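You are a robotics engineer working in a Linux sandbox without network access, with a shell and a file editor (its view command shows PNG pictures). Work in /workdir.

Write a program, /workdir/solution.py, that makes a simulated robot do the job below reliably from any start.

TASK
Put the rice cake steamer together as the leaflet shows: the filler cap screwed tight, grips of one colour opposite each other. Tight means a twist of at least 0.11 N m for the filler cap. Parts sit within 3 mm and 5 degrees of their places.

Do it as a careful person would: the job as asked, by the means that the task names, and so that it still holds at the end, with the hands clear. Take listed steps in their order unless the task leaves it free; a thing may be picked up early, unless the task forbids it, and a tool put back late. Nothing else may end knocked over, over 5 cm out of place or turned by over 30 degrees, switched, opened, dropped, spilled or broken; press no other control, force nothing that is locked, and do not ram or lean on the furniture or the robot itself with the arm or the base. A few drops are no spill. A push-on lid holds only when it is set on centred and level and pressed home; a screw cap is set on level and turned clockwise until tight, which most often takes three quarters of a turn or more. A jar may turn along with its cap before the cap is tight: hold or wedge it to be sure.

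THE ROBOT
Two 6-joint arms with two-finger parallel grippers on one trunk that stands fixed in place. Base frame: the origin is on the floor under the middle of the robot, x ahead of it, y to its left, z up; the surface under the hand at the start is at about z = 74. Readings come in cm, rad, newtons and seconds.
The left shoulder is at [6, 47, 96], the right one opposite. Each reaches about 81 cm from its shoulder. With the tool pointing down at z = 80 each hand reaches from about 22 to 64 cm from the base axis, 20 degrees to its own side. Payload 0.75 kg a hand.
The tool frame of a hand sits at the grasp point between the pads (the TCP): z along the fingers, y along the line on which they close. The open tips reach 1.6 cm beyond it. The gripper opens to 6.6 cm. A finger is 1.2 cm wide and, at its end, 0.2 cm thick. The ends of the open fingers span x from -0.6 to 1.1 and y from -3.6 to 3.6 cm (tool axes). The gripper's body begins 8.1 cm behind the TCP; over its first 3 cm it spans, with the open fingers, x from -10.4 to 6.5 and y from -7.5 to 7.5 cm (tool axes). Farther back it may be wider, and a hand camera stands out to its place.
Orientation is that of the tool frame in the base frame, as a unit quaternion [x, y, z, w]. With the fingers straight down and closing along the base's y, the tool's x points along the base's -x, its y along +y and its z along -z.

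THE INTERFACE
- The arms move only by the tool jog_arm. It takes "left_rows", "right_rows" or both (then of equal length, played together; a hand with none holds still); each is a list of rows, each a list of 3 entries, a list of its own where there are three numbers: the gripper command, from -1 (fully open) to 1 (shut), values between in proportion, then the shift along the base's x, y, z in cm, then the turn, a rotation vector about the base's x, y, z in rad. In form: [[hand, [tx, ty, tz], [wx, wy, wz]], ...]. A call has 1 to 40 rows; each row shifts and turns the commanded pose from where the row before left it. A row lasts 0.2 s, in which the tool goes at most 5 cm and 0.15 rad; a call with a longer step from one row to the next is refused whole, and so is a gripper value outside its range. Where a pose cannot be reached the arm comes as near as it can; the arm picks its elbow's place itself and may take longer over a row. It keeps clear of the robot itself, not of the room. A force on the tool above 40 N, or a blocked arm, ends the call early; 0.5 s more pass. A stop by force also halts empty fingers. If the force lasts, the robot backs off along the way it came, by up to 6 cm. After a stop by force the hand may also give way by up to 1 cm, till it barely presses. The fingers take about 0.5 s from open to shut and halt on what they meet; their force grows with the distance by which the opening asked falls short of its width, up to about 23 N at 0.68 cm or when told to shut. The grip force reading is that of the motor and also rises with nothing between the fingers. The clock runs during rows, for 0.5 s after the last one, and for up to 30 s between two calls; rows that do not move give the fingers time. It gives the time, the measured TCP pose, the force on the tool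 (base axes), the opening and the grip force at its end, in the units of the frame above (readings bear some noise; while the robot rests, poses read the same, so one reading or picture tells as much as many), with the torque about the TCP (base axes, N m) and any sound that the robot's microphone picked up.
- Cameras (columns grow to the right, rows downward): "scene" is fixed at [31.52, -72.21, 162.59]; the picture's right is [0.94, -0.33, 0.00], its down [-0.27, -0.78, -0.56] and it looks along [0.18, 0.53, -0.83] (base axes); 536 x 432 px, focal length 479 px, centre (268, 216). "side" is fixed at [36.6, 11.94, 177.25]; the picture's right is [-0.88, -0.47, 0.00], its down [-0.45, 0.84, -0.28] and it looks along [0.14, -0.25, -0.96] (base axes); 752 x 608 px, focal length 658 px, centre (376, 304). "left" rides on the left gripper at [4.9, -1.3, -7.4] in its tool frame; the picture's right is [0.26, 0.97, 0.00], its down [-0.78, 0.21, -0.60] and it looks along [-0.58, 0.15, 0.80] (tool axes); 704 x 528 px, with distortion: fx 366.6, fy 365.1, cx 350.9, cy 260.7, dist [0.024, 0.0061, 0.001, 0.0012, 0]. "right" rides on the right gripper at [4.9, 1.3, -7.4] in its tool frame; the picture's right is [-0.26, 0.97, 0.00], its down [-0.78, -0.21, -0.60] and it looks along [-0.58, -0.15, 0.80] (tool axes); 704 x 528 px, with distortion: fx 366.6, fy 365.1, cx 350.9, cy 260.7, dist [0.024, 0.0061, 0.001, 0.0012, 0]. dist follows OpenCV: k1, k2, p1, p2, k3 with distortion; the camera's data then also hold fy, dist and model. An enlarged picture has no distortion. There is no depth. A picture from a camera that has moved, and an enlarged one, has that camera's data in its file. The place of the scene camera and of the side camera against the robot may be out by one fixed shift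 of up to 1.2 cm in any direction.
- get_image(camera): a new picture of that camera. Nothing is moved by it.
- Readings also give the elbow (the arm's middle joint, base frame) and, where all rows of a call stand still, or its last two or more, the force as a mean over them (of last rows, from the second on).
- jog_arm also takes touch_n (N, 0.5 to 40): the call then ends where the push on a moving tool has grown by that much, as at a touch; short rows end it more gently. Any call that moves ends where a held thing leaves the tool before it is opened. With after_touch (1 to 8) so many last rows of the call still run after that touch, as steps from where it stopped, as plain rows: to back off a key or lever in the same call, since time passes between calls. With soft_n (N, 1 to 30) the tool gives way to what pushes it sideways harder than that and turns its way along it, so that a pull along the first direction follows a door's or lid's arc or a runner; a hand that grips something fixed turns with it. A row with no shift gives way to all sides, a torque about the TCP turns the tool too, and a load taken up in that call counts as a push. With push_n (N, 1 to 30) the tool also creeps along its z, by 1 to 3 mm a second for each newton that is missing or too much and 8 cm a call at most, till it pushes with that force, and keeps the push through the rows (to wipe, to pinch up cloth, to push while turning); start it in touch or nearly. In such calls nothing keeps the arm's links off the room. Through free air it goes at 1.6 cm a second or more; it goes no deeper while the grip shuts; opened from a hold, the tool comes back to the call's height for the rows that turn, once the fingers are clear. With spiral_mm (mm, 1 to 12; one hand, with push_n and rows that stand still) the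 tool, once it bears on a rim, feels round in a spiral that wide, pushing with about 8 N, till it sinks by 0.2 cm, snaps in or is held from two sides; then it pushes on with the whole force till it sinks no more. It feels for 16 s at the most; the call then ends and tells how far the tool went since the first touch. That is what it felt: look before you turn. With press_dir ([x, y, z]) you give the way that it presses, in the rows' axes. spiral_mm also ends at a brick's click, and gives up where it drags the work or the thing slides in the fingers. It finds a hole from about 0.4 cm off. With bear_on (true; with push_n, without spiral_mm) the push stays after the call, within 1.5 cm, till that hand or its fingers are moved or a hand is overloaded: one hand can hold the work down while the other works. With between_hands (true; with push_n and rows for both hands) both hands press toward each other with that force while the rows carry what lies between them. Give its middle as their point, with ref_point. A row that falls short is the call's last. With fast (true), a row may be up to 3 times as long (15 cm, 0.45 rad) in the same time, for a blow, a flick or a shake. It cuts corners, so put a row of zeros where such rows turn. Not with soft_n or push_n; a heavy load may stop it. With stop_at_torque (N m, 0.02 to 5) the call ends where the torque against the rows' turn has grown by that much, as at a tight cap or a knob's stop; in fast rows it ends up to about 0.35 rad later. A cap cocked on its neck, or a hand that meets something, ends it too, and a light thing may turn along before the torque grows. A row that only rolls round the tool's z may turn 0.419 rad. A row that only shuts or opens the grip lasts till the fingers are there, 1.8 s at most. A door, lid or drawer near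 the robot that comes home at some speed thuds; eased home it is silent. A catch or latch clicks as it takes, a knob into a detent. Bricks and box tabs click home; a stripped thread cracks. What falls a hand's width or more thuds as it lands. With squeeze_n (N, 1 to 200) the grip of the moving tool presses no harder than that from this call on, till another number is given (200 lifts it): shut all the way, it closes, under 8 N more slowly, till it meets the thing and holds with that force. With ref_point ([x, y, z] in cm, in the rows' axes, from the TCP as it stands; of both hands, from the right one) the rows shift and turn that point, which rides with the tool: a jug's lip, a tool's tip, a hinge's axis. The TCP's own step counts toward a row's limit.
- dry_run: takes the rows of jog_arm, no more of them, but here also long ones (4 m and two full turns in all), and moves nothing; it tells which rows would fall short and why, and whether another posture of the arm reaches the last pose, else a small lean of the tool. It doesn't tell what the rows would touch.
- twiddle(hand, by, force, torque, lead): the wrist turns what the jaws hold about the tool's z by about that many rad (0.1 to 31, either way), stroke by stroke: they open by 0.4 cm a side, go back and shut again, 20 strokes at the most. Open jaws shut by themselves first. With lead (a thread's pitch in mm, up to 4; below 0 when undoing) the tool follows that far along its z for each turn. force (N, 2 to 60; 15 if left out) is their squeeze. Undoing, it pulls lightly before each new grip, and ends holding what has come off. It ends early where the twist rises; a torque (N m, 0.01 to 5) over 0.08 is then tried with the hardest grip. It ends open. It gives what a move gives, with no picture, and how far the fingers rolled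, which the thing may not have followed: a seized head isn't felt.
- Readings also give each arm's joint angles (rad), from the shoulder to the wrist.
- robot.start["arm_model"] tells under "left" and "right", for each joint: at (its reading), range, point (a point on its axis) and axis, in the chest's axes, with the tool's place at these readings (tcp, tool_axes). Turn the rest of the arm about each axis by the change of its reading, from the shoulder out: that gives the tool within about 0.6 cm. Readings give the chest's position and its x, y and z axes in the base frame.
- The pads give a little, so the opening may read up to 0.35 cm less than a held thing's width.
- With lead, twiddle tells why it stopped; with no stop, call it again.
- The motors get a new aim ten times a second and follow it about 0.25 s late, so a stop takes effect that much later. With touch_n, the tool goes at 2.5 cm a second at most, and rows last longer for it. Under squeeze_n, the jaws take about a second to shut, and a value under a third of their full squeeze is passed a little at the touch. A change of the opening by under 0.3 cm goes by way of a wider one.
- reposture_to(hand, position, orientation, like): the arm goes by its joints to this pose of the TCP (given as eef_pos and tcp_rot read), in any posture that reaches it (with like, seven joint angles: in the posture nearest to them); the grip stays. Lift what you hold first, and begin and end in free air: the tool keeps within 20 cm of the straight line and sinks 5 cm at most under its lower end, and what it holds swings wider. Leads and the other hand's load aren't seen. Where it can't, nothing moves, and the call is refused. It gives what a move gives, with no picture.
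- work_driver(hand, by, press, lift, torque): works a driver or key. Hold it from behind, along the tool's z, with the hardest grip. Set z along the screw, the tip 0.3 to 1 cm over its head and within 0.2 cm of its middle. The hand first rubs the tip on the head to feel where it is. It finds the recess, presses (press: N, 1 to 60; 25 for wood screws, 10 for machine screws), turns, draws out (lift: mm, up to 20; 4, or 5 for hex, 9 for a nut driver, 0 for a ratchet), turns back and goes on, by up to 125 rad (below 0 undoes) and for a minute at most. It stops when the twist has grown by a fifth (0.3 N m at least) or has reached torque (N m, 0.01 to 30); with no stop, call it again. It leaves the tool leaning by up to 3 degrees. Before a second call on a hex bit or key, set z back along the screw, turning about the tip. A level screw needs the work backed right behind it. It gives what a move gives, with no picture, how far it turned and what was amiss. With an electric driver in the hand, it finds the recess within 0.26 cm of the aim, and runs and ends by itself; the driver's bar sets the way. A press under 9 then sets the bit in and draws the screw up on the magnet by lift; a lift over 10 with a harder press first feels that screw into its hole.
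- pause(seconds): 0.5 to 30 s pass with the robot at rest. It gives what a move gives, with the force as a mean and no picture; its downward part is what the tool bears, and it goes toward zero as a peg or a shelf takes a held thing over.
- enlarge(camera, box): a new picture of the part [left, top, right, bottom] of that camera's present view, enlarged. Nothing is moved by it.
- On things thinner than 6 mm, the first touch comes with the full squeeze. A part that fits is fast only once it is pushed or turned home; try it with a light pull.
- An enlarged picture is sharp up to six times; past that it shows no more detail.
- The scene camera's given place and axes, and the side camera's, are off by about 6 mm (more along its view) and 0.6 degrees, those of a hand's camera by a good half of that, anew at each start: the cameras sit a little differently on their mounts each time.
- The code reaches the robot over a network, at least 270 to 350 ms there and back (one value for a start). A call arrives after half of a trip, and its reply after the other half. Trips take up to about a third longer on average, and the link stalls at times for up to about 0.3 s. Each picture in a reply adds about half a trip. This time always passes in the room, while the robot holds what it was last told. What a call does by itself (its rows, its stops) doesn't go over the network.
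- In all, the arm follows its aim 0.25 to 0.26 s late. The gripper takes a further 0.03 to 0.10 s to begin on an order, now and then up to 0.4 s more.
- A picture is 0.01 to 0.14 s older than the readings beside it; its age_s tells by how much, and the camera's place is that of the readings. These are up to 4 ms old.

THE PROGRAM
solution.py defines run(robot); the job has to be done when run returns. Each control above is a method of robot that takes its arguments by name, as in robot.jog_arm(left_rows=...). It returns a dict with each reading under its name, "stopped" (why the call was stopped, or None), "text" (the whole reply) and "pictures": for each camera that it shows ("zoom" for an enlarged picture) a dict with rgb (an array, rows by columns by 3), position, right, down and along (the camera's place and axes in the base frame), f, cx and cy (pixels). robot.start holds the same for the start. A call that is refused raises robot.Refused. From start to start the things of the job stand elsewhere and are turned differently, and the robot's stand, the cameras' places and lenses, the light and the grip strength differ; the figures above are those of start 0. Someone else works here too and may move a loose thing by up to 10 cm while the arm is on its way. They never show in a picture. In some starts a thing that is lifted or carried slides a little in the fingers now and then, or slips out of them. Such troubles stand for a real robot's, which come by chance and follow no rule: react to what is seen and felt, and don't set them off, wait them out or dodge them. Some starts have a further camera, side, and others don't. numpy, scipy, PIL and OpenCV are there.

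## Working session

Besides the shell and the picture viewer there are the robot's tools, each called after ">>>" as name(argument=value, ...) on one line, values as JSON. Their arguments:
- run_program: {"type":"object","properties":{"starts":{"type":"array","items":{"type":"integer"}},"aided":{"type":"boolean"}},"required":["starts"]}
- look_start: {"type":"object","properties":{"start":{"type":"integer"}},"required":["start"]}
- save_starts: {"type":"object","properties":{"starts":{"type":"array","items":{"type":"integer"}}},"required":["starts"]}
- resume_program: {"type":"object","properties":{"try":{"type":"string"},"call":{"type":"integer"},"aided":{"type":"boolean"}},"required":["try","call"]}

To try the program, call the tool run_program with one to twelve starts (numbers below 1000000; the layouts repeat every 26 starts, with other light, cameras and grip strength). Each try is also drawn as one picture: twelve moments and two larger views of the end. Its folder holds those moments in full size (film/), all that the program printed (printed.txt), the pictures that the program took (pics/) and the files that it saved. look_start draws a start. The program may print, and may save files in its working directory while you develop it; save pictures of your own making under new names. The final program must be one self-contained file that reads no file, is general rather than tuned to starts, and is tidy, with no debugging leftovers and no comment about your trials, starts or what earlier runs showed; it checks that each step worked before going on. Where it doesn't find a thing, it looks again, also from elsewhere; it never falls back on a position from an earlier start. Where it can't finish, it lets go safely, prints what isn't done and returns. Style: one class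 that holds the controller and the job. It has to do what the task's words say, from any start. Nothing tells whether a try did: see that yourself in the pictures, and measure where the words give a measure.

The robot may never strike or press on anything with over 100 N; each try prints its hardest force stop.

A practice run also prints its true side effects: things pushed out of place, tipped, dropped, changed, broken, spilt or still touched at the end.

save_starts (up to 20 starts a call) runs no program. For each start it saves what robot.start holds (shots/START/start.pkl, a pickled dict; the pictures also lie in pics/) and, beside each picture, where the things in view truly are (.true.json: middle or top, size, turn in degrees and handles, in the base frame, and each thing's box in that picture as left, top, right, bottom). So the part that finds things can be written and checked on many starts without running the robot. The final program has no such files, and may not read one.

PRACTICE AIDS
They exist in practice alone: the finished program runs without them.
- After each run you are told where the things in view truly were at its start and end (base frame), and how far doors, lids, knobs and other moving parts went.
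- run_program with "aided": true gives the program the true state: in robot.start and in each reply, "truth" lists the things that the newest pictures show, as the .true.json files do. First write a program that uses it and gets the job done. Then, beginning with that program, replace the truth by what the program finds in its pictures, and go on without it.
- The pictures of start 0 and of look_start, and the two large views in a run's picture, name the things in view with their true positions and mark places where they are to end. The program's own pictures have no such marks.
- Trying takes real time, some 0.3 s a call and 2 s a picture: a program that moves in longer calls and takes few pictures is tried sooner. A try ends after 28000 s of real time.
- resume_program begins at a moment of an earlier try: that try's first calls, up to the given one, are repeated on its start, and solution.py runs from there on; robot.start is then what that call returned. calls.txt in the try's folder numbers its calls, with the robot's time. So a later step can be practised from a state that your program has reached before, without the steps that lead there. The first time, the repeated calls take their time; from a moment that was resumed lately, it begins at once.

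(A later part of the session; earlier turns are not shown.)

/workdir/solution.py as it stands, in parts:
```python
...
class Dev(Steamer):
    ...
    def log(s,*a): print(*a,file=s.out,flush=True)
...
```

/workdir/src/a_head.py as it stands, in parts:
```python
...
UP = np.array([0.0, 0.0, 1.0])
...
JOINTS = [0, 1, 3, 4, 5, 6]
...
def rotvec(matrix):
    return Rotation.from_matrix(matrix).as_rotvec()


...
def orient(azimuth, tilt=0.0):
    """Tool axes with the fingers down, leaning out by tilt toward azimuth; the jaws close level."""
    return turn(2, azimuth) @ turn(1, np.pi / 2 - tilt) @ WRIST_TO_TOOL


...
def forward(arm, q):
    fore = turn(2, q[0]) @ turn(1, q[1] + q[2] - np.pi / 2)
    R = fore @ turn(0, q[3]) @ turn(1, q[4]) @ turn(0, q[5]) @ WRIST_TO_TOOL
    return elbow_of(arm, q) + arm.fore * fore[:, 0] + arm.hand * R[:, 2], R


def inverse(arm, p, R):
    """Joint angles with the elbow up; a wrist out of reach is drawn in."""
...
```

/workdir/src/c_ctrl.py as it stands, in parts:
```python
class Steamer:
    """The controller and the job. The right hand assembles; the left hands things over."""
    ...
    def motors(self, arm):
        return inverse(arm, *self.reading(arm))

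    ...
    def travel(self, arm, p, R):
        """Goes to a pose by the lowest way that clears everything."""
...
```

```bash
cd /workdir; grep -v "move [lr]" runs/009_start9/log.txt | grep -v "^left_\|^chest\|elbow\|joint\|tcp_rot" | sed 's/np.float64//g' | cut -c1-200 | head -60;  grep -v "move [lr]" runs/009_start9/log.txt | grep -v "^left_\|^chest\|elbow\|joint\|tcp_rot\| hold " | sed 's/np.float64//g' | cut -c1-170 | grep -A60 "INSERT grip" | head -50
```

```text
cal right 5 [-11.95   4.48  -3.9   32.59   7.14 -10.77] [ 0.23 -0.13 -0.77] [ 5.39 -1.99  0.2 ] 0.3052173271509273
cal left 6 [ -6.23  18.11 -26.16  18.91  29.57   4.15] [-0.16 -0.02  0.4 ] [ 1.43 -3.75  0.27] 0.4827855990112761
INSERT guard [ 60.2 -31.5  74. ] [60.5 -3.5 78.5] namespace(cost=(4.994832414029115), tilt=(0.6283185307179586), azimuth=(0.2784945575335959), final=(0.6735316717347393)) error (0, 0, 0)
   locate guard [ 60.2 -31.5  74. ] [0. 0. 0.] 0
69 picked right guard est [ 60.2 -31.5  74. ] true [ 60.2 -31.5  74. ] (0, 77.0) open 1.66 F [-4.5, -1.4, 2.4] None []
72 hold right guard est [ 60.01 -31.51  78.82] true [ 60.  -31.5  78.8] (0, 77.0) open 1.66 F [0.9, 0.4, -6.0] None []
76 hold right guard est [61.69 -2.79 86.59] true [61.7 -2.9 86.7] (0, 100.0) open 1.66 F [-12.8, -10.7, -1.4] None []
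79 hold right guard est [60.52 -3.5  84.36] true [60.4 -3.5 84.3] (0, 100.0) open 1.66 F [14.1, 11.7, -2.2] None []
82 hover right guard est [60.45 -3.51 82.76] true [60.5 -3.5 82.8] (0, 100.0) open 1.66 F [-7.8, -5.2, 1.4] None []
   goal [60.5 -3.5 82.5]
85 entered right guard est [60.84 -3.41 82.38] true [60.9 -3.4 82.4] (1, 100.0) open 1.66 F [-0.7, -1.3, 6.4] None []
88 down right guard est [61.33 -3.19 82.23] true [61.3 -3.2 82.3] (4, 100.0) open 1.7 F [-11.0, -9.7, 10.3] None []
90 released right guard est [60.5 -3.5 78.5] true [60.9 -3.2 80.1] (34, 98.0) open 3.49 F [3.6, 2.8, 0.5] None []
   locate guard [60.9 -3.2 80.1] [0.4 0.3 1.6] 34
drag 28.0
   locate pot [60.7  -3.2  73.95] [ 0.2   0.3  -0.05] 0
107 dragged right pot est [60.7 -3.2 74. ] true [ 58.2  -33.    73.95] (0, 75.0) open 0.0 F [5.5, 5.9, 6.8] None []
   locate pot [ 58.2  -33.1   73.95] [ 0.2  -0.1  -0.05] 0
   locate guard [ 58.3 -33.1  80.1] [ -2.6 -29.9   5.3] 31
carry lid [61.2 27.4 74. ] [53.  0. 74.] namespace(cost=(3.2494410468732604), tilt=(0.4886921905584123), azimuth=(-0.86472821349762), final=(-0.7852917917352604))
   locate lid [61.2 27.4 74. ] [0. 0. 0.] 0
126 picked left lid est [61.2 27.4 74. ] true [61.2 27.3 74. ] (0, -91.0) open 2.37 F [-3.2, 1.5, 3.2] None []
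129 hold left lid est [61.03 27.46 78.6 ] true [61.  27.4 78.5] (0, -91.0) open 2.37 F [-0.6, 0.9, -7.7] None []
133 hold left lid est [53.05  0.18 76.79] true [53.2  0.1 76.9] (0, -86.0) open 2.37 F [-2.9, 3.1, -1.2] None []
   locate lid [53.1 -0.1 74.6] [-0.05  0.11  0.6 ] 4
INSERT lid [53.1 -0.1 73.8] [ 58.2 -33.1  81.5] namespace(cost=(2.5907792310138293), tilt=(0.4886921905584123), azimuth=(0.7831643621985425), final=(0.26019702664286765)) error (0, 0, 0)
   locate lid [53.1 -0.1 74.6] [0.  0.  0.8] 4
159 picked right lid est [53.1 -0.1 73.8] true [53.2 -0.2 74.6] (4, -86.0) open 3.3 F [9.8, 10.9, -0.1] None []
162 hold right lid est [52.8  -0.58 77.45] true [52.9 -0.7 78.2] (4, -89.0) open 3.3 F [2.0, 1.9, -6.9] None []
167 hold right lid est [ 60.15 -32.36  86.87] true [ 60.1 -32.4  86.6] (4, -119.0) open 3.3 F [9.3, 2.6, -4.6] None []
169 hold right lid est [ 58.22 -33.07  84.58] true [ 58.1 -33.1  84.6] (5, -120.0) open 3.3 F [9.2, 3.1, -4.6] None []
176 hover right lid est [ 58.15 -33.17  82.96] true [ 58.  -33.1  83. ] (10, -121.0) open 3.3 F [0.7, -2.0, 2.4] None []
   goal [ 58.2 -33.1  82.5]
178 entered right lid est [ 58.57 -32.97  82.37] true [ 58.3 -32.9  82.4] (11, -120.0) open 3.3 F [0.4, -2.1, 9.5] None []
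181 released right lid est [ 58.2 -33.1  81.5] true [ 58.4 -32.9  82.4] (11, -120.0) open 4.1 F [-1.3, 0.2, 0.0] None []
   locate lid [ 58.4 -32.9  82.4] [0.2 0.2 0.9] 11
INSERT cap [ 43.2 -14.3  74. ] [ 58.4 -32.9  82.4] namespace(cost=(0.9853218877806624), tilt=(0.0), azimuth=(0.7209759190744345), final=(-0.5225881911166271)) error (0, 0, 0)
   locate cap [ 43.2  -14.3   73.95] [ 0.    0.   -0.05] 0
194 picked right cap est [ 43.2 -14.3  74. ] true [ 43.3  -14.4   74.05] (1, -25.0) open 3.39 F [-3.2, -1.5, 5.7] None []
196 hold right cap est [ 43.15 -14.29  78.99] true [ 43.2  -14.4   78.95] (1, -25.0) open 3.39 F [0.0, 0.4, -4.3] None []
202 hold right cap est [ 60.14 -33.88  86.89] true [ 60.3  -33.9   86.85] (1, -96.0) open 3.39 F [-0.2, -0.4, 3.2] None []
204 hold right cap est [ 58.55 -32.78  85.28] true [ 58.6  -32.8   85.35] (4, -96.0) open 3.39 F [11.9, 2.3, 1.3] None []
212 hover right cap est [ 58.78 -32.84  83.83] true [ 58.7  -32.9   84.95] (11, -102.0) open 3.3 F [0.3, -1.3, 26.3] None []
   goal [ 58.4 -32.9  82.9]
214 entered right cap est [ 58.77 -32.82  83.86] true [ 58.7  -32.9   84.95] (11, -102.0) open 3.3 F [-6.0, -1.5, 4.0] stopped in row 7 (right hand): the force on the tool passed its limit at 43 N (th
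time_s: 231.5
right_eef_pos: [58.7, -32.51, 85.97]
right_contact_force: [2.1, 1.0, 2.7]
right_mean force: [2.4, 0.43, 1.86]
right_torque: [0.1, -0.06, 0.01]
right_opening: 3.42
right_gripper_force: 12.4
stops so far: 1, the hardest at 43 N
fingers rolled: 0.0
strokes: 1
stopped: the grip shut on nothing
232 twiddled right cap est [ 58.78 -32.75  83.95] true [ 58.8  -33.1   85.15] (11, -112.0) open 3.42 F [2.1, 1.0, 2.7] the grip shut on nothing []
233 released right cap est [ 58.4 -32.9  82.4] true [ 59.3  -33.3   85.05] (12, -114.0) open 5.22 F [6.4, 3.5, 3.0] None []
   locate cap [ 59.1  -33.2   85.05] [ 0.7  -0.3   2.65] 14
   locate lid [ 59.3 -33.3  82.3] [ 0.9 -0.4  2.5] 14
INSERT grip [50.  -4.1 74. ] [ 57.6 -38.9  83.5] namespace(cost=(1.2767784273793201), tilt=(0.3490658503988659), azimuth=(0.7726270248447935), final=(0.155676402816202)) 
   locate grip [50.   -4.1  73.95] [ 0.    0.   -0.05] 0
641 picked right grip est [50.  -4.1 74. ] true [50.   -4.1  74.05] (0, 19.0) open 3.62 F [-4.4, -2.5, 4.3] None []
657 hover right grip est [ 57.69 -38.88  96.02] true [ 57.6  -38.8   96.05] (2, -16.0) open 3.62 F [9.4, 2.2, 2.1] None []
   goal [ 57.6 -38.9  95.5]
660 entered right grip est [ 57.67 -38.47  94.87] true [ 57.1  -38.5   95.15] (28, -12.0) open 3.55 F [3.9, 3.1, 7.7] None []
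665 down right grip est [ 57.93 -38.64  87.78] true [ 57.   -38.7   89.35] (89, -77.0) open 3.52 F [2.7, 1.3, 10.4] None []
668 released right grip est [ 57.6 -38.9  83.5] true [ 57.   -38.7   89.35] (89, -79.0) open 5.41 F [-1.2, -0.5, -1.4] None []
   locate grip [ 57.   -38.7   89.35] [-0.6   0.2   5.85] 89
   locate lid [ 55.4 -33.2  83.4] [-2.2  0.3  4.4] 53
carry grip [46.3 33.8 74. ] [50. -4. 74.] namespace(cost=(1.802761482416909), tilt=(0.6283185307179586), azimuth=(-0.3164572317338405), final=(-0.8588370557059897))
   locate grip [46.3  33.8  73.95] [ 0.    0.   -0.05] 0
682 picked left grip est [46.3 33.8 74. ] true [46.4  33.8  74.05] (0, -91.0) open 3.49 F [0.9, -1.1, 4.0] None []
   locate grip [50.   -4.   73.95] [-0.11 -0.02 -0.05] 0
INSERT grip [50. -4. 74.] [ 56.4 -29.9  83.4] namespace(cost=(2.3227536995780156), tilt=(0.3490658503988659), azimuth=(0.7737908235471018), final=(0.32703773854011486)) e
   locate grip [50.   -4.   73.95] [ 0.    0.   -0.05] 0
718 picked right grip est [50. -4. 74.] true [50.   -4.   74.05] (0, -122.0) open 3.52 F [-4.5, -6.2, 2.9] None []
732 hover right grip est [ 56.53 -29.84  95.67] true [ 56.5  -29.9   95.65] (0, -147.0) open 3.52 F [0.7, 0.2, 3.4] None []
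   goal [ 56.5 -29.9  95.4]
734 entered right grip est [ 56.5  -29.87  94.47] true [ 56.5  -29.9   94.45] (0, -147.0) open 3.52 F [1.9, 1.1, 3.1] None []
739 down right grip est [ 57.68 -30.02  89.38] true [ 58.2  -29.6   92.55] (15, -142.0) open 3.52 F [5.3, -0.7, 21.1] None []
741 released right grip est [ 56.4 -29.9  83.4] true [ 58.5  -38.8   88.85] (101, -121.0) open 5.47 F [2.6, -1.9, 13.0] None ['heard: thud']
   locate grip [ 58.6  -38.8   88.85] [ 2.2  -8.9   5.45] 101
   locate lid [ 56.1 -33.3  83.2] [ 0.7 -0.1  9.3] 45
carry grip [56.8 41.9 74. ] [50. -4. 74.] namespace(cost=(1.802761482416913), tilt=(0.6283185307179586), azimuth=(-0.10003887850698255), final=(-0.8588370557059897))
   locate grip [56.8  41.9  73.95] [ 0.    0.   -0.05] 0
756 picked left grip est [56.8 41.9 74. ] true [56.8  41.9  74.05] (0, -154.0) open 3.62 F [-2.3, 0.9, 4.5] None []
   locate grip [50.   -4.1  73.95] [ 0.01 -0.16 -0.05] 0
INSERT grip [50.  -4.1 74. ] [ 56.9 -30.3  83. ] namespace(cost=(2.4047715748000313), tilt=(0.3490658503988659), azimuth=(0.7726270248447935), final=(0.055170467611963425
   locate grip [50.   -4.1  73.95] [ 0.    0.   -0.05] 0
792 picked right grip est [50.  -4.1 74. ] true [52.4   0.9  73.95] (0, 164.0) open 0.0 F [-4.8, -6.0, 2.4] None []
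806 hover right grip est [ 56.97 -30.07  95.4 ] true [ 58.6  -38.8   88.85] (101, -121.0) open 0.0 F [0.3, 0.3, 3.9] None []
   goal [ 56.9 -30.1  95. ]
808 entered right grip est [ 56.88 -30.    93.97] true [ 58.6  -38.8   88.85] (101, -121.0) open 0.0 F [1.1, -0.3, 2.9] None []
813 down right grip est [ 56.82 -29.96  86.41] true [ 58.6  -38.8   88.85] (101, -121.0) open 0.0 F [0.6, 0.0, 2.7] None []
815 released right grip est [ 56.9 -30.3  83. ] true [ 58.6  -38.8   88.85] (101, -121.0) open 5.38 F [-6.1, -2.8, 0.4] None []
   locate grip [ 58.6  -38.8   88.85] [ 1.7  -8.5   5.85] 101
   locate lid [ 56.1 -33.3  83.2] [0.  0.  8.4] 45
carry grip [44.3 49.1 74. ] [50. -4. 74.] namespace(cost=(1.8027614824169147), tilt=(0.6283185307179586), azimuth=(0.05476117019543743), final=(-0.8588370557059897))
   locate grip [44.3  49.1  73.95] [ 0.    0.   -0.05] 0
829 picked left grip est [44.3 49.1 74. ] true [44.3  49.   74.05] (0, 46.0) open 3.49 F [1.4, 0.5, 3.5] None []
   locate grip [50.2  -4.3  73.95] [ 0.12 -0.04 -0.05] 0
INSERT grip [50.2 -4.3 74. ] [ 50.8 -34.6  81.8] namespace(cost=(1.2767784273793215), tilt=(0.3490658503988659), azimuth=(0.7680256160700392), final=(0.26996824188708746)
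   locate grip [50.2  -4.3  73.95] [ 0.    0.   -0.05] 0
867 picked right grip est [50.2 -4.3 74. ] true [50.2  -4.4  73.95] (0, -5.0) open 3.58 F [-5.2, -4.1, 3.0] None []
882 hover right grip est [ 50.49 -34.54  94.16] true [ 50.5  -34.5   94.15] (0, -34.0) open 3.58 F [0.9, 0.1, 3.0] None []
   goal [ 50.5 -34.6  93.8]
885 entered right grip est [ 50.58 -34.76  92.81] true [ 50.6  -34.7   92.75] (0, -34.0) open 3.58 F [-0.6, -0.4, 2.6] None []
890 down right grip est [ 50.83 -33.9   86.36] true [ 50.8  -33.8   86.35] (2, -33.0) open 3.55 F [-1.6, 3.4, 15.2] None []
892 released right grip est [ 50.8 -34.6  81.8] true [ 51.2  -33.    83.95] (46, -35.0) open 5.34 F [2.8, 1.3, 1.0] None []
```

```bash
cd /workdir; cat > src/x3.py <<'E'
import pickle
def run(robot):
    s=Steamer(robot); arm=s.right; s.fixtures=[(0,0,-9,1,0)]; s.left.parked=True
    g=[t for t in robot.start['truth'] if t['name']=='splash guard'][0]['centre']; kind={54.9:0,58.2:1,60.2:2}[g[0]]
    s.travel(arm,np.array([57.,-36,92]),orient(.2,.2)); q=inverse(arm,*arm.aim); log=[]; aim=[forward(arm,q)]
    def go(d,n=2,hold=2):
        rows=[]
        for k in range(n):
            q[:]+=np.array(d)/n; p,R=forward(arm,q); rows.append([-1,list(p-aim[0][0]),list(rotvec(R@aim[0][1].T))]); aim[0]=p,R
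        s.state=robot.jog_arm(right_rows=rows+[[-1,[0,0,0],[0,0,0]]]*hold)
        log.append((q.copy(),s.motors(arm),np.array(s.state['right_joint angles'])[JOINTS],s.state['right_contact_force'],s.state['right_torque']))
    go(np.zeros(6))
    for j in ([1,2],[0,4,3,5],[])[kind]:
        e=np.eye(6)[j]; st=(.002,.006,.003,.002,.002,.002)[j]; m=10 if kind==0 else 6
        for sign,c in((1,m),(-1,m+4),(1,m+2)):
            for _ in range(c): go(sign*st*e)
        if kind==0:
            for a,n in((.05,1),(-.05,1),(.05,2),(-.05,2),(.05,8),(-.05,8),(.1,1),(-.1,1),(.1,4),(-.1,4)): go(a*e*(1.0 if j==2 else .8),n)
    if kind==2:
        for sign,c in((-1,25),(1,25),(-1,25)):
            for _ in range(c):
                p,R=aim[0]; go(inverse(arm,p+sign*.2*UP,R)-q,1,1)
        for _ in range(4): go(np.zeros(6),1,10)
    pickle.dump(log,open('log.pkl','wb'))
E
cat src/a_head.py src/c_ctrl.py src/x3.py > solution.py; python -c "import solution"
```

```text
(no output)
```

>>> run_program(starts=[3,6,9], aided=true)

```text
start 3: the program ran to its end; ended at 168 s after 94 calls; force stops 0; side effects: none; picture: runs/010_start3/film.png
truly, at the start (base frame, cm): steamer pot middle [58.1, -1.0, 78.2], turned 115.0 degrees; splash guard middle [54.9, -33.3, 75.3], turned 5.0 degrees; steamer lid middle [65.4, 39.4, 76.9], turned 76.0 degrees; rubber seal middle [34.3, -17.8, 74.6], turned 74.0 degrees; bamboo tube middle [38.9, -28.5, 81.2], turned -95.0 degrees; woven grip middle [34.9, 3.9, 76.7], turned 154.0 degrees; rubber seal middle [65.7, -19.2, 74.6], turned 79.0 degrees; bamboo tube middle [38.4, -34.5, 81.2], turned -95.0 degrees; woven grip middle [37.8, 11.9, 76.7], turned -122.0 degrees; rubber seal middle [47.1, -18.4, 74.6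], turned 175.0 degrees; bamboo tube middle [37.8, -40.5, 81.2], turned -95.0 degrees; woven grip middle [48.7, 47.4, 76.7], turned -26.0 degrees; rubber seal middle [44.7, 27.4, 74.6], turned 112.0 degrees; bamboo tube middle [37.3, -46.5, 81.2], turned -95.0 degrees; woven grip middle [45.5, 20.8, 76.7], turned 41.0 degrees; filler cap middle [39.8, -3.2, 74.9], turned -36.0 degrees
truly, at the end (base frame, cm): steamer pot middle [58.1, -1.0, 78.2], turned 115.0 degrees; splash guard middle [54.9, -33.3, 75.3], turned 5.0 degrees; steamer lid middle [65.4, 39.4, 76.9], turned 76.0 degrees; rubber seal middle [34.3, -17.8, 74.6], turned 74.0 degrees; bamboo tube middle [38.9, -28.5, 81.2], turned -95.0 degrees; woven grip middle [34.9, 3.9, 76.7], turned 154.0 degrees; rubber seal middle [65.7, -19.2, 74.6], turned 79.0 degrees; bamboo tube middle [38.4, -34.5, 81.2], turned -95.0 degrees; woven grip middle [37.8, 11.9, 76.7], turned -122.0 degrees; rubber seal middle [47.1, -18.4, 74.6], turned 175.0 degrees; bamboo tube middle [37.8, -40.5, 81.2], turned -95.0 degrees; woven grip middle [48.7, 47.4, 76.7], turned -26.0 degrees; rubber seal middle [44.7, 27.4, 74.6], turned 112.0 degrees; bamboo tube middle [37.3, -46.5, 81.2], turned -95.0 degrees; woven grip middle [45.5, 20.8, 76.7], turned 41.0 degrees; filler cap middle [39.8, -3.2, 74.9], turned -36.0 degrees

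start 6: the program ran to its end; ended at 160 s after 98 calls; force stops 0; side effects: none; picture: runs/010_start6/film.png
truly, at the start (base frame, cm): steamer pot middle [57.9, -1.8, 78.2], turned 102.0 degrees; splash guard middle [58.2, -30.2, 75.3], turned 138.0 degrees; steamer lid middle [61.5, 23.1, 76.9], turned 4.0 degrees; rubber seal middle [41.9, 45.4, 74.6], turned -169.0 degrees; bamboo tube middle [36.4, -24.4, 81.2], turned -82.0 degrees; woven grip middle [39.6, 20.2, 76.7], turned 43.0 degrees; rubber seal middle [41.0, 2.1, 74.6], turned -155.0 degrees; bamboo tube middle [37.3, -30.4, 81.2], turned -82.0 degrees; woven grip middle [59.8, 40.3, 76.7], turned -103.0 degrees; rubber seal middle [39.2, -11.9, 74.6], turned 89.0 degrees; bamboo tube middle [38.1, -36.3, 81.2], turned -82.0 degrees; woven grip middle [46.7, 17.6, 76.7], turned -56.0 degrees; rubber seal middle [41.3, -5.5, 74.6], turned -100.0 degrees; bamboo tube middle [39.0, -42.3, 81.2], turned -82.0 degrees; woven grip middle [49.7, 46.2, 76.7], turned -163.0 degrees; filler cap middle [34.3, -4.9, 74.9], turned 6.0 degrees
truly, at the end (base frame, cm): steamer pot middle [57.9, -1.8, 78.2], turned 102.0 degrees; splash guard middle [58.2, -30.2, 75.3], turned 138.0 degrees; steamer lid middle [61.5, 23.1, 76.9], turned 4.0 degrees; rubber seal middle [41.9, 45.4, 74.6], turned -169.0 degrees; bamboo tube middle [36.4, -24.4, 81.2], turned -82.0 degrees; woven grip middle [39.6, 20.2, 76.7], turned 43.0 degrees; rubber seal middle [41.0, 2.1, 74.6], turned -155.0 degrees; bamboo tube middle [37.3, -30.4, 81.2], turned -82.0 degrees; woven grip middle [59.8, 40.3, 76.7], turned -103.0 degrees; rubber seal middle [39.2, -11.9, 74.6], turned 89.0 degrees; bamboo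 tube middle [38.1, -36.3, 81.2], turned -82.0 degrees; woven grip middle [46.7, 17.6, 76.7], turned -56.0 degrees; rubber seal middle [41.3, -5.5, 74.6], turned -100.0 degrees; bamboo tube middle [39.0, -42.3, 81.2], turned -82.0 degrees; woven grip middle [49.7, 46.2, 76.7], turned -163.0 degrees; filler cap middle [34.3, -4.9, 74.9], turned 6.0 degrees

start 9: the program ran to its end; ended at 110 s after 81 calls; force stops 0; side effects: none; picture: runs/010_start9/film.png
truly, at the start (base frame, cm): steamer pot middle [60.5, -3.5, 78.2], turned 78.0 degrees; splash guard middle [60.2, -31.5, 75.3], turned 77.0 degrees; steamer lid middle [61.2, 27.4, 76.9], turned -91.0 degrees; rubber seal middle [36.9, 11.9, 74.6], turned 171.0 degrees; bamboo tube middle [43.3, -27.3, 81.2], turned -97.0 degrees; woven grip middle [46.3, 33.8, 76.7], turned -91.0 degrees; rubber seal middle [34.5, 18.8, 74.6], turned -1.0 degrees; bamboo tube middle [42.6, -33.3, 81.2], turned -97.0 degrees; woven grip middle [43.8, 16.9, 76.7], turned 29.0 degrees; rubber seal middle [37.2, -7.2, 74.6], turned -94.0 degrees; bamboo tube middle [41.9, -39.2, 81.2], turned -97.0 degrees; woven grip middle [44.3, 49.1, 76.7], turned 46.0 degrees; rubber seal middle [44.7, 0.7, 74.6], turned -23.0 degrees; bamboo tube middle [41.2, -45.2, 81.2], turned -97.0 degrees; woven grip middle [56.8, 41.9, 76.7], turned -155.0 degrees; filler cap middle [43.2, -14.3, 74.9], turned -24.0 degrees
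truly, at the end (base frame, cm): steamer pot middle [60.5, -3.5, 78.2], turned 78.0 degrees; splash guard middle [60.2, -31.5, 75.3], turned 77.0 degrees; steamer lid middle [61.2, 27.4, 76.9], turned -91.0 degrees; rubber seal middle [36.9, 11.9, 74.6], turned 171.0 degrees; bamboo tube middle [43.3, -27.3, 81.2], turned -97.0 degrees; woven grip middle [46.3, 33.8, 76.7], turned -91.0 degrees; rubber seal middle [34.5, 18.8, 74.6], turned -1.0 degrees; bamboo tube middle [42.6, -33.3, 81.2], turned -97.0 degrees; woven grip middle [43.8, 16.9, 76.7], turned 29.0 degrees; rubber seal middle [37.2, -7.2, 74.6], turned -94.0 degrees; bamboo tube middle [41.9, -39.2, 81.2], turned -97.0 degrees; woven grip middle [44.3, 49.1, 76.7], turned 46.0 degrees; rubber seal middle [44.7, 0.7, 74.6], turned -23.0 degrees; bamboo tube middle [41.2, -45.2, 81.2], turned -97.0 degrees; woven grip middle [56.8, 41.9, 76.7], turned -155.0 degrees; filler cap middle [43.2, -14.3, 74.9], turned -24.0 degrees
```

```bash
cd /workdir; cat src/a_head.py
```

```text
"""Assemble the rice cake steamer with two soft arms and their hand cameras.

Lengths are in cm, angles in rad. A thing's place is the middle of its foot.
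"""
from types import SimpleNamespace as Record

import cv2
import numpy as np
from numpy.linalg import norm
from scipy import ndimage, optimize
from scipy.sparse.csgraph import dijkstra
from scipy.spatial import cKDTree
from scipy.spatial.transform import Rotation

TABLE = 74.0
UP = np.array([0.0, 0.0, 1.0])

# radius, height: the outline. width: what the fingers close on. tip: how high over the
# foot the fingertips stay. pad: how far beyond the TCP the part's axis crosses the pads.
SHAPES = {
    'pot': Record(radius=9.7, height=8.5, bore=9.2),
    'guard': Record(radius=9.1, height=2.6, width=1.76, tip=0.75, pad=0.8),
    'lid': Record(radius=9.8, height=5.8, width=2.4, tip=2.15, pad=1.1),
    'cap': Record(radius=1.75, height=1.9, width=3.5, tip=0.35, pad=0.8),
    'seal': Record(radius=1.9, height=1.2, width=3.8, tip=0.2, pad=1.1, bore=1.0),
    'tube': Record(radius=1.4, height=12.0, width=2.8, tip=9.4, pad=0.2, bore=1.0),
    'grip': Record(radius=1.85, height=5.5, width=3.7, tip=3.3, pad=0.4, bore=1.45),
}
LEDGE, GUARD_PLATE = 4.5, 0.42
SPIGOT, LID_PLATE, FLANGE_TOP, NECK_TOP = 1.0, 1.33, 2.0, 3.07
NOZZLE_CIRCLE, NOZZLE_RADIUS = 5.8, 0.9
RACK_BOARD = 1.2

JOINTS = [0, 1, 3, 4, 5, 6]
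WRIST_TO_TOOL = np.array([[0.0, 0.0, 1.0], [0.0, 1.0, 0.0], [-1.0, 0.0, 0.0]])
FULL_OPENING, FINGER_END = 6.6, 1.6
STRETCH = 59.6  # greatest distance from shoulder to wrist that is asked for


# ---------------------------------------------------------------- geometry

def rot(vector):
    return cv2.Rodrigues(np.asarray(vector, float))[0]


def rotvec(matrix):
    return Rotation.from_matrix(matrix).as_rotvec()


def turn(axis, angle):
    """Rotation about the x (0), y (1) or z (2) axis."""
    c, s = np.cos(angle), np.sin(angle)
    return np.array([[[1, 0, 0], [0, c, -s], [0, s, c]],
                     [[c, 0, s], [0, 1, 0], [-s, 0, c]],
                     [[c, -s, 0], [s, c, 0], [0, 0, 1]]][axis])


def orient(azimuth, tilt=0.0):
    """Tool axes with the fingers down, leaning out by tilt toward azimuth; the jaws close level."""
    return turn(2, azimuth) @ turn(1, np.pi / 2 - tilt) @ WRIST_TO_TOOL


def bearing(vector):
    return np.arctan2(vector[1], vector[0])


def heading(angle):
    return np.stack([np.cos(angle), np.sin(angle), np.zeros_like(angle)], -1)


def ring(radius, z, count, phase=0.0):
    return radius * heading(phase + np.arange(count) * 2 * np.pi / count) + z * UP


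def apart(a, b):
    """Level distance."""
    return norm((np.asarray(a) - b)[..., :2], axis=-1)


def off_segment(point, a, b):
    """Level distance of a point from the segments a-b."""
    way, to = (b - a)[..., :2], (point - a)[..., :2]
    share = np.clip((way * to).sum(-1) / ((way * way).sum(-1) + 1e-9), 0, 1)
    return norm(to - share[..., None] * way, axis=-1)


def nozzles(lid):
    """Where the four nozzles stand on the lid's plate."""
    return lid.p + ring(NOZZLE_CIRCLE, LID_PLATE, 4, lid.yaw)


# ---------------------------------------------------------------- the arm

def make_arm(name, model, chest):
    """Link lengths from the arm model; a mirrored arm's joints are given the usual signs."""
    side = np.sign(model['axis'][0][2])
    sign = np.array([side, 1, 1, side, 1, side])
    point, at = np.array(model['point']) + chest, np.array(model['at'])[JOINTS] * sign
    shoulder, elbow, wrist = point[1], point[3], point[5]
    upper = elbow - shoulder
    return Record(
        name=name, shoulder=shoulder, upper=norm(upper), fore=norm(wrist - elbow),
        hand=norm(np.array(model['tcp']) + chest - wrist),
        rise=np.arctan2(upper[2], upper @ heading(at[0])) + at[1],
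        limits=np.array(model['range'])[JOINTS])


def elbow_of(arm, q):
    rise = arm.rise - q[1]
    return arm.shoulder + arm.upper * (np.cos(rise) * heading(q[0]) + np.sin(rise) * UP)


def forward(arm, q):
    fore = turn(2, q[0]) @ turn(1, q[1] + q[2] - np.pi / 2)
    R = fore @ turn(0, q[3]) @ turn(1, q[4]) @ turn(0, q[5]) @ WRIST_TO_TOOL
    return elbow_of(arm, q) + arm.fore * fore[:, 0] + arm.hand * R[:, 2], R


def inverse(arm, p, R):
    """Joint angles with the elbow up; a wrist out of reach is drawn in."""
    w = p - arm.hand * R[:, 2] - arm.shoulder
    d = min(norm(w), arm.upper + arm.fore - 0.02)
    pitch = np.arctan2(w[2], np.hypot(w[0], w[1]))
    upper = pitch + np.arccos((d * d + arm.upper ** 2 - arm.fore ** 2) / (2 * d * arm.upper))
    fore = pitch - np.arccos((d * d + arm.fore ** 2 - arm.upper ** 2) / (2 * d * arm.fore))
    M = (turn(2, bearing(w)) @ turn(1, -fore)).T @ R @ WRIST_TO_TOOL.T
    return np.array([bearing(w), arm.rise - upper, np.pi / 2 - fore - arm.rise + upper,
                     np.arctan2(M[1, 0], -M[2, 0]), np.arccos(np.clip(M[0, 0], -1, 1)),
                     np.arctan2(M[0, 1], M[0, 2])])


def stretch(arm, p, R):
    return norm(p - arm.hand * R[:, 2] - arm.shoulder)


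def within_reach(arm, p, R):
    """The same TCP place, drawn in toward the shoulder if the wrist cannot get there."""
    w = p - arm.hand * R[:, 2] - arm.shoulder
    out = np.hypot(w[0], w[1]) - np.sqrt(STRETCH ** 2 - w[2] ** 2)
    return p - max(out, 0.0) * heading(bearing(w))


def droop(arm, q):
    """Per joint, how far it hangs off its aim, and the half-width of its friction band."""
    p, R = forward(arm, q)
    out = [(at - arm.shoulder) @ heading(q[0]) for at in (elbow_of(arm, q), p - arm.hand * R[:, 2], p)]
    load = 0.094 * out[0] + 0.092 * out[1] + 0.035 * out[2]
    sag = np.array([0, 0.0036 * load, 0.003, 0, 0, 0])
    band = np.array([0.0025, 0.0095 + 0.00145 * load, 0.008, 0.0025, 0.0037, 0.004])
    return sag, band * arm.friction


def hand_outline(opening):
    """Points on the fingers, the gripper's body and its cameras, in the tool frame."""
    points = []
    for back in np.arange(0.0, 9.8, 1.2):
        for side in (-1, 1):
            for x in (-0.55 - 0.04 * back, 0.55 + 0.24 * back):
                for y in (0.0, 0.25 + 0.2 * back, 0.25 + 0.4 * back):
                    points.append((x, side * (opening / 2 + y), FINGER_END - back))
    for z, wide in ((-8.1, 5.5), (-11.1, 5.5), (-15.0, 3.0), (-20.0, 3.0)):
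        points += [(x, y, z) for x in (-3.0, -1.0, 1.0, 3.0) for y in np.linspace(-wide, wide, 7)]
    points += [(x, y, z) for x in np.linspace(-10.4, -4.5, 4) for y in (-2.4, 0, 2.4) for z in (-8.1, -12)]
    points += [(x, y, z) for x in (3.8, 5.2, 6.5) for y in (-2.6, -1, 1, 2.6) for z in (-7.2, -10.5)]
    return np.array(points)


def gaps(points, solids):
    """Least distance of the points from each upright hollow cylinder (x, y, bore, radius, top)."""
    d = np.hypot(points[:, :1] - solids[:, 0], points[:, 1:2] - solids[:, 1])
    beside, above = np.maximum(d - solids[:, 3], solids[:, 2] - d), points[:, 2:] - solids[:, 4]
    return np.where((beside > 0) & (above > 0), np.hypot(beside, above), np.maximum(beside, above)).min(0)


def solids_of(thing):
    x, y, z = thing.p
    shape = SHAPES[thing.kind]
    if thing.kind == 'pot':
        return [(x, y, shape.bore, shape.radius, z + shape.height)]
    if thing.kind == 'guard':
        return [(x, y, -9, shape.radius, z + GUARD_PLATE), (x, y, -9, shape.width / 2, z + shape.height)]
    if thing.kind == 'lid':
        return [(x, y, -9, shape.radius, z + LID_PLATE), (x, y, -9, shape.width / 2, z + NECK_TOP)] + [
            (n[0], n[1], -9, NOZZLE_RADIUS, z + shape.height) for n in nozzles(thing)]
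    return [(x, y, -9, shape.radius, z + shape.height)]


def underside(kind):
    """Points on a carried thing that may meet something, about its foot."""
    radius = SHAPES[kind].radius
    if radius > 5:
        return np.vstack([ring(r, 0, int(4 * r)) for r in (radius, 0.7 * radius, 0.35 * radius)])
    return np.vstack([ring(radius, z, 8) for z in (0, SHAPES[kind].height / 2)])
```

```bash
cd /workdir; cat src/c_ctrl.py
```

```text
class Steamer:
    """The controller and the job. The right hand assembles; the left hands things over."""

    def __init__(self, robot):
        self.robot = robot
        self.state = robot.start
        self.things, self.fixtures, self.reserved = [], [], []
        self.left, self.right = self.arms = [self.set_up_arm(name) for name in ('left', 'right')]

    def set_up_arm(self, name):
        arm = make_arm(name, self.state['arm_model'][name], np.array(self.state['chest position']))
        arm.offsets, arm.friction, arm.lag = np.zeros(6), np.ones(6), np.zeros(6)
        arm.grip, arm.hold, arm.parked = -1.0, None, False
        p, R = self.reading(arm)
        picture = self.state['pictures'][name]
        axes = Rotation.from_matrix(np.array([picture[k] for k in ('right', 'down', 'along')]).T)
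        arm.given_mount = arm.mount = (R.T @ (picture['position'] - p), R.T @ axes.as_matrix())
        self.infer_aim(arm)
        return arm

    # ------------------------------------------------------------ moving

    def reading(self, arm):
        return (np.array(self.state[arm.name + '_eef_pos']),
                Rotation.from_quat(self.state[arm.name + '_tcp_rot']).as_matrix())

    def motors(self, arm):
        return inverse(arm, *self.reading(arm))

    def pose(self, arm):
        """Where the tool really is."""
        return forward(arm, self.motors(arm) + arm.offsets)

    def opening(self, arm):
        return self.state[arm.name + '_opening']

    def infer_aim(self, arm):
        """The commanded pose that goes with the readings and the friction taken up."""
        q = self.motors(arm)
        sag, band = droop(arm, q)
        arm.aim = forward(arm, q - sag + arm.lag * band)

    def follow(self, arm, path, touching=False):
        """Runs through the poses, one to a row, taking up each joint's friction ahead of time."""
        rows, aim = [], arm.aim
        start = joints = self.motors(arm)
        lag, turned = arm.lag.copy(), start.copy()
        for p, R in path:
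            wanted = inverse(arm, p, R) - arm.offsets
            moves = abs(wanted - joints) > 0.0006
            way = np.where(moves, np.sign(wanted - joints), lag)
            turned = np.where(way * lag < 0, joints, turned)
            lag, joints = way, np.where(moves, wanted, joints)
            sag, band = droop(arm, joints)
            command = joints - sag + lag * band
            p, R = forward(arm, command)
            shift, twist = p - aim[0], rotvec(R @ aim[1].T)
            parts = int(max(norm(shift) / 4.9, norm(twist) / 0.147)) + 1
            rows += [[arm.grip, list(shift / parts), list(twist / parts)]] * parts
            aim = p, R
        rows.append([arm.grip, [0, 0, 0], [0, 0, 0]])
        arm.parked = False
        for first in range(0, len(rows), 40):
            self.state = self.robot.jog_arm(**{arm.name + '_rows': rows[first:first + 40]})
            if self.state['stopped']:
                arm.lag = np.zeros(6)
                self.infer_aim(arm)
                return False
        if touching:
            arm.aim, arm.lag = aim, lag
            return True
        q = self.motors(arm)
        travelled = (q - turned) * lag > 0.004
        reversed_only = travelled & (arm.lag * lag < -0.9) & (abs(q - start).max() < 0.2)
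        short = np.clip((joints - q) * lag / (2 * band), -0.3, 0.3)
        arm.friction = np.clip(arm.friction * np.where(reversed_only, 1 + 0.3 * short, 1), 0.5, 1.8)
        arm.lag = np.where(travelled, np.sign(lag), np.clip((command + sag - q) / band, -1, 1))
        self.infer_aim(arm)
        return True

    def line(self, arm, start, end, step):
        """Poses along a straight line, turning with the arm's bearing, slower at both ends."""
        (p0, R0), (p1, R1) = start, end
        local0, local1 = (turn(2, -bearing(p - arm.shoulder)) @ R for p, R in (start, end))
        twist = rotvec(local1 @ local0.T)
        count = int(max(norm(p1 - p0) / step, norm(twist) / 0.11, norm(rotvec(R1 @ R0.T)) / 0.11)) + 1
        weights = np.r_[0.5, np.ones(count - 1), 0.5] if count > 2 else np.ones(count)
        poses = []
        for share in np.cumsum(weights) / weights.sum():
            p = p0 + share * (p1 - p0)
            R = turn(2, bearing(p - arm.shoulder)) @ rot(share * twist) @ local0
            poses.append((within_reach(arm, p, R), R))
        return poses

    def glide(self, arm, p, R, step=1.0, touching=False):
        return self.follow(arm, self.line(arm, self.pose(arm), (p, R), step), touching)

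    def settle(self, arm, p, R, within=0.1, tries=3):
        """Corrects the pose till the TCP is level with p to within the given distance."""
        for _ in range(tries):
            miss = self.pose(arm)[0] - p
            if np.hypot(miss[0], miss[1]) < within and abs(miss[2]) < 2 * within:
                break
            self.glide(arm, p, R, 0.5)

    def rise(self, arm, by, step=1.0):
        p, R = self.pose(arm)
        return self.glide(arm, p + by * UP, R, step)

    def travel(self, arm, p, R):
        """Goes to a pose by the lowest way that clears everything."""
        other = self.left if arm is self.right else self.right
        if not other.parked and apart(p, other.shoulder) < apart(p, arm.shoulder) + 45:
            self.park(other)
        p0, R0 = self.pose(arm)
        solids, outline = self.solids(), hand_outline(self.opening(arm))
        ends = min(self.room(arm, *pose, solids, outline).min() for pose in ((p0, R0), (p, R)))
        best = None
        for height in np.arange(min(p0[2], p[2]), 116, 2.0):
            corners = [(p0, R0)] + [(within_reach(arm, np.r_[at[:2], max(at[2], height)], axes), axes)
                                    for at, axes in ((p0, R0), (p, R))] + [(p, R)]
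            path = [pose for a, b in zip(corners, corners[1:]) if norm(a[0] - b[0]) > 0 or a[1] is not b[1]
                    for pose in self.line(arm, a, b, 3.0)]
            across = self.line(arm, corners[1], corners[2], 1.5)
            room = min(self.room(arm, *pose, solids, outline).min() for pose in across)
            if best is None or room > best[0]:
                best = room, path
            if room > 2.5 or (room > 1.5 and room > ends - 0.1):
                break
        return self.follow(arm, best[1])

    def park(self, arm):
        side = np.sign(arm.shoulder[1])
        place = arm.shoulder + 29 * heading(0.12 * side)
        place[2] = 104
        self.travel(arm, place, orient(0.12 * side))
        arm.parked = True

    def set_fingers(self, arm, opening):
        arm.grip = float(np.clip(1 - 2 * opening / FULL_OPENING, -1, 1))
        self.state = self.robot.jog_arm(**{arm.name + '_rows': [[arm.grip, [0, 0, 0], [0, 0, 0]]]})

    # ------------------------------------------------------------ planning

    def solids(self, without=(), extra=()):
        held = [arm.hold.thing for arm in self.arms if arm.hold]
        present = [t for t in self.things if not any(t is u for u in [*held, *without])]
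        return np.array([s for t in [*present, *extra] for s in solids_of(t)] + self.fixtures)

    def room(self, arm, p, R, solids, outline, carried=True):
        """The gap between the arm, with what it holds, and each solid."""
        wrist, elbow = p - arm.hand * R[:, 2], elbow_of(arm, inverse(arm, p, R))
        points = [outline @ R.T + p, np.linspace(wrist, elbow, 12) - 4.5 * UP]
        if arm.hold and carried:
            points.append(underside(arm.hold.thing.kind) + p + R @ arm.hold.foot)
        return gaps(np.vstack(points), solids)

    def grasp_pose(self, kind, foot, azimuth, tilt):
        shape, R = SHAPES[kind], orient(azimuth, tilt)
        height = shape.tip + (FINGER_END - shape.pad) * np.cos(tilt) + 0.55 * np.sin(tilt)
        return foot + height * UP - shape.pad * R[:, 2], R

    def best_azimuth(self, arm, kind, foot, tilt, solids, lift=4.0):
        """The cheapest way to hold a part that stands at foot: (cost, azimuth)."""
        outline = hand_outline(self.ajar(kind))
        best = np.inf, None
        for swing in np.radians([0, 15, -15, 30, -30, 45, -45, 60, -60, 78, -78]):
            azimuth = bearing(foot - arm.shoulder) + swing
            p, R = self.grasp_pose(kind, foot, azimuth, tilt)
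            reach = max(stretch(arm, p, R), stretch(arm, p + lift * UP, R))
            cost = 0.3 * abs(swing) + 2 * abs(swing) * tilt + 0.35 * max(reach - 56.5, 0) ** 2
            if reach > STRETCH or cost > best[0]:
                continue
            room = self.room(arm, p, R, solids, outline, carried=False)
            cost += 1.5 * (np.clip(1.6 - room, 0, None) ** 2).sum()
            if room.min() > 0.05 and cost < best[0]:
                best = cost, azimuth
        return best

    def ajar(self, kind):
        """The opening with which the fingers come to a part and leave it."""
        return min(SHAPES[kind].width + 1.7, FULL_OPENING)

    def plan_carry(self, arm, thing, foot, lift=4.0, tilts=(0, 10, 20, 28, 36, 45)):
        """The best tilt, and the azimuths at both ends, for moving a thing's foot to foot."""
        best = None
        here, there = self.solids(), self.solids(without=[thing])
        for tilt in np.radians(tilts):
            cost, azimuth = self.best_azimuth(arm, thing.kind, thing.p, tilt, here)
            if azimuth is not None:
                more, final = self.best_azimuth(arm, thing.kind, foot, tilt, there, lift)
                cost += more + 2.5 * tilt ** 2
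                if final is not None and (best is None or cost < best.cost):
                    best = Record(cost=cost, tilt=tilt, azimuth=azimuth, final=final)
        return best

    # ------------------------------------------------------------ handling

    def held_pose(self, arm, foot, azimuth):
        """The tool pose that has the held part upright with its foot at foot."""
        R = orient(azimuth, arm.hold.tilt)
        R = rot(np.cross(R @ arm.hold.axis, UP)) @ R
        return foot - R @ arm.hold.foot, R

    def held_foot(self, arm):
        p, R = self.pose(arm)
        return p + R @ arm.hold.foot

    def pick(self, arm, thing, plan):
        shape = SHAPES[thing.kind]
        p, R = self.grasp_pose(thing.kind, thing.p, plan.azimuth, plan.tilt)
        arm.grip = -1.0
        above = shape.height - shape.tip + 3.0
        self.travel(arm, within_reach(arm, p + (above + 2) * UP, R), R)
        self.locate(arm, thing)
        p, R = self.grasp_pose(thing.kind, thing.p, plan.azimuth, plan.tilt)
        arm.grip = 1 - 2 * self.ajar(thing.kind) / FULL_OPENING
        self.glide(arm, p + (above - 2) * UP, R, 1.5)
        self.glide(arm, p, R, 0.8)
        self.settle(arm, p, R, 0.15, 2)
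        self.set_fingers(arm, 0)
        p, R = self.pose(arm)
        arm.hold = Record(thing=thing, tilt=plan.tilt, foot=R.T @ (thing.p - p), axis=R.T @ UP)
        self.note('picked', arm, thing)
        self.rise(arm, 5.0, 0.8)
        self.check_hold(arm)

    def let_go(self, arm):
        thing = arm.hold.thing
        thing.p = self.held_foot(arm)
        self.set_fingers(arm, self.ajar(thing.kind))
        arm.hold = None

    def put_down(self, arm, spot, azimuth):
        thing = arm.hold.thing
        self.travel(arm, *self.held_pose(arm, spot + 3 * UP, azimuth))
        self.check_hold(arm)
        self.glide(arm, *self.held_pose(arm, spot + 0.8 * UP, azimuth))
        self.glide(arm, *self.held_pose(arm, spot - 0.1 * UP, azimuth), 0.4, touching=True)
        self.let_go(arm)
        thing.p[2] = spot[2]
        self.rise(arm, SHAPES[thing.kind].height - SHAPES[thing.kind].tip + 4)
        self.locate(arm, thing)
```

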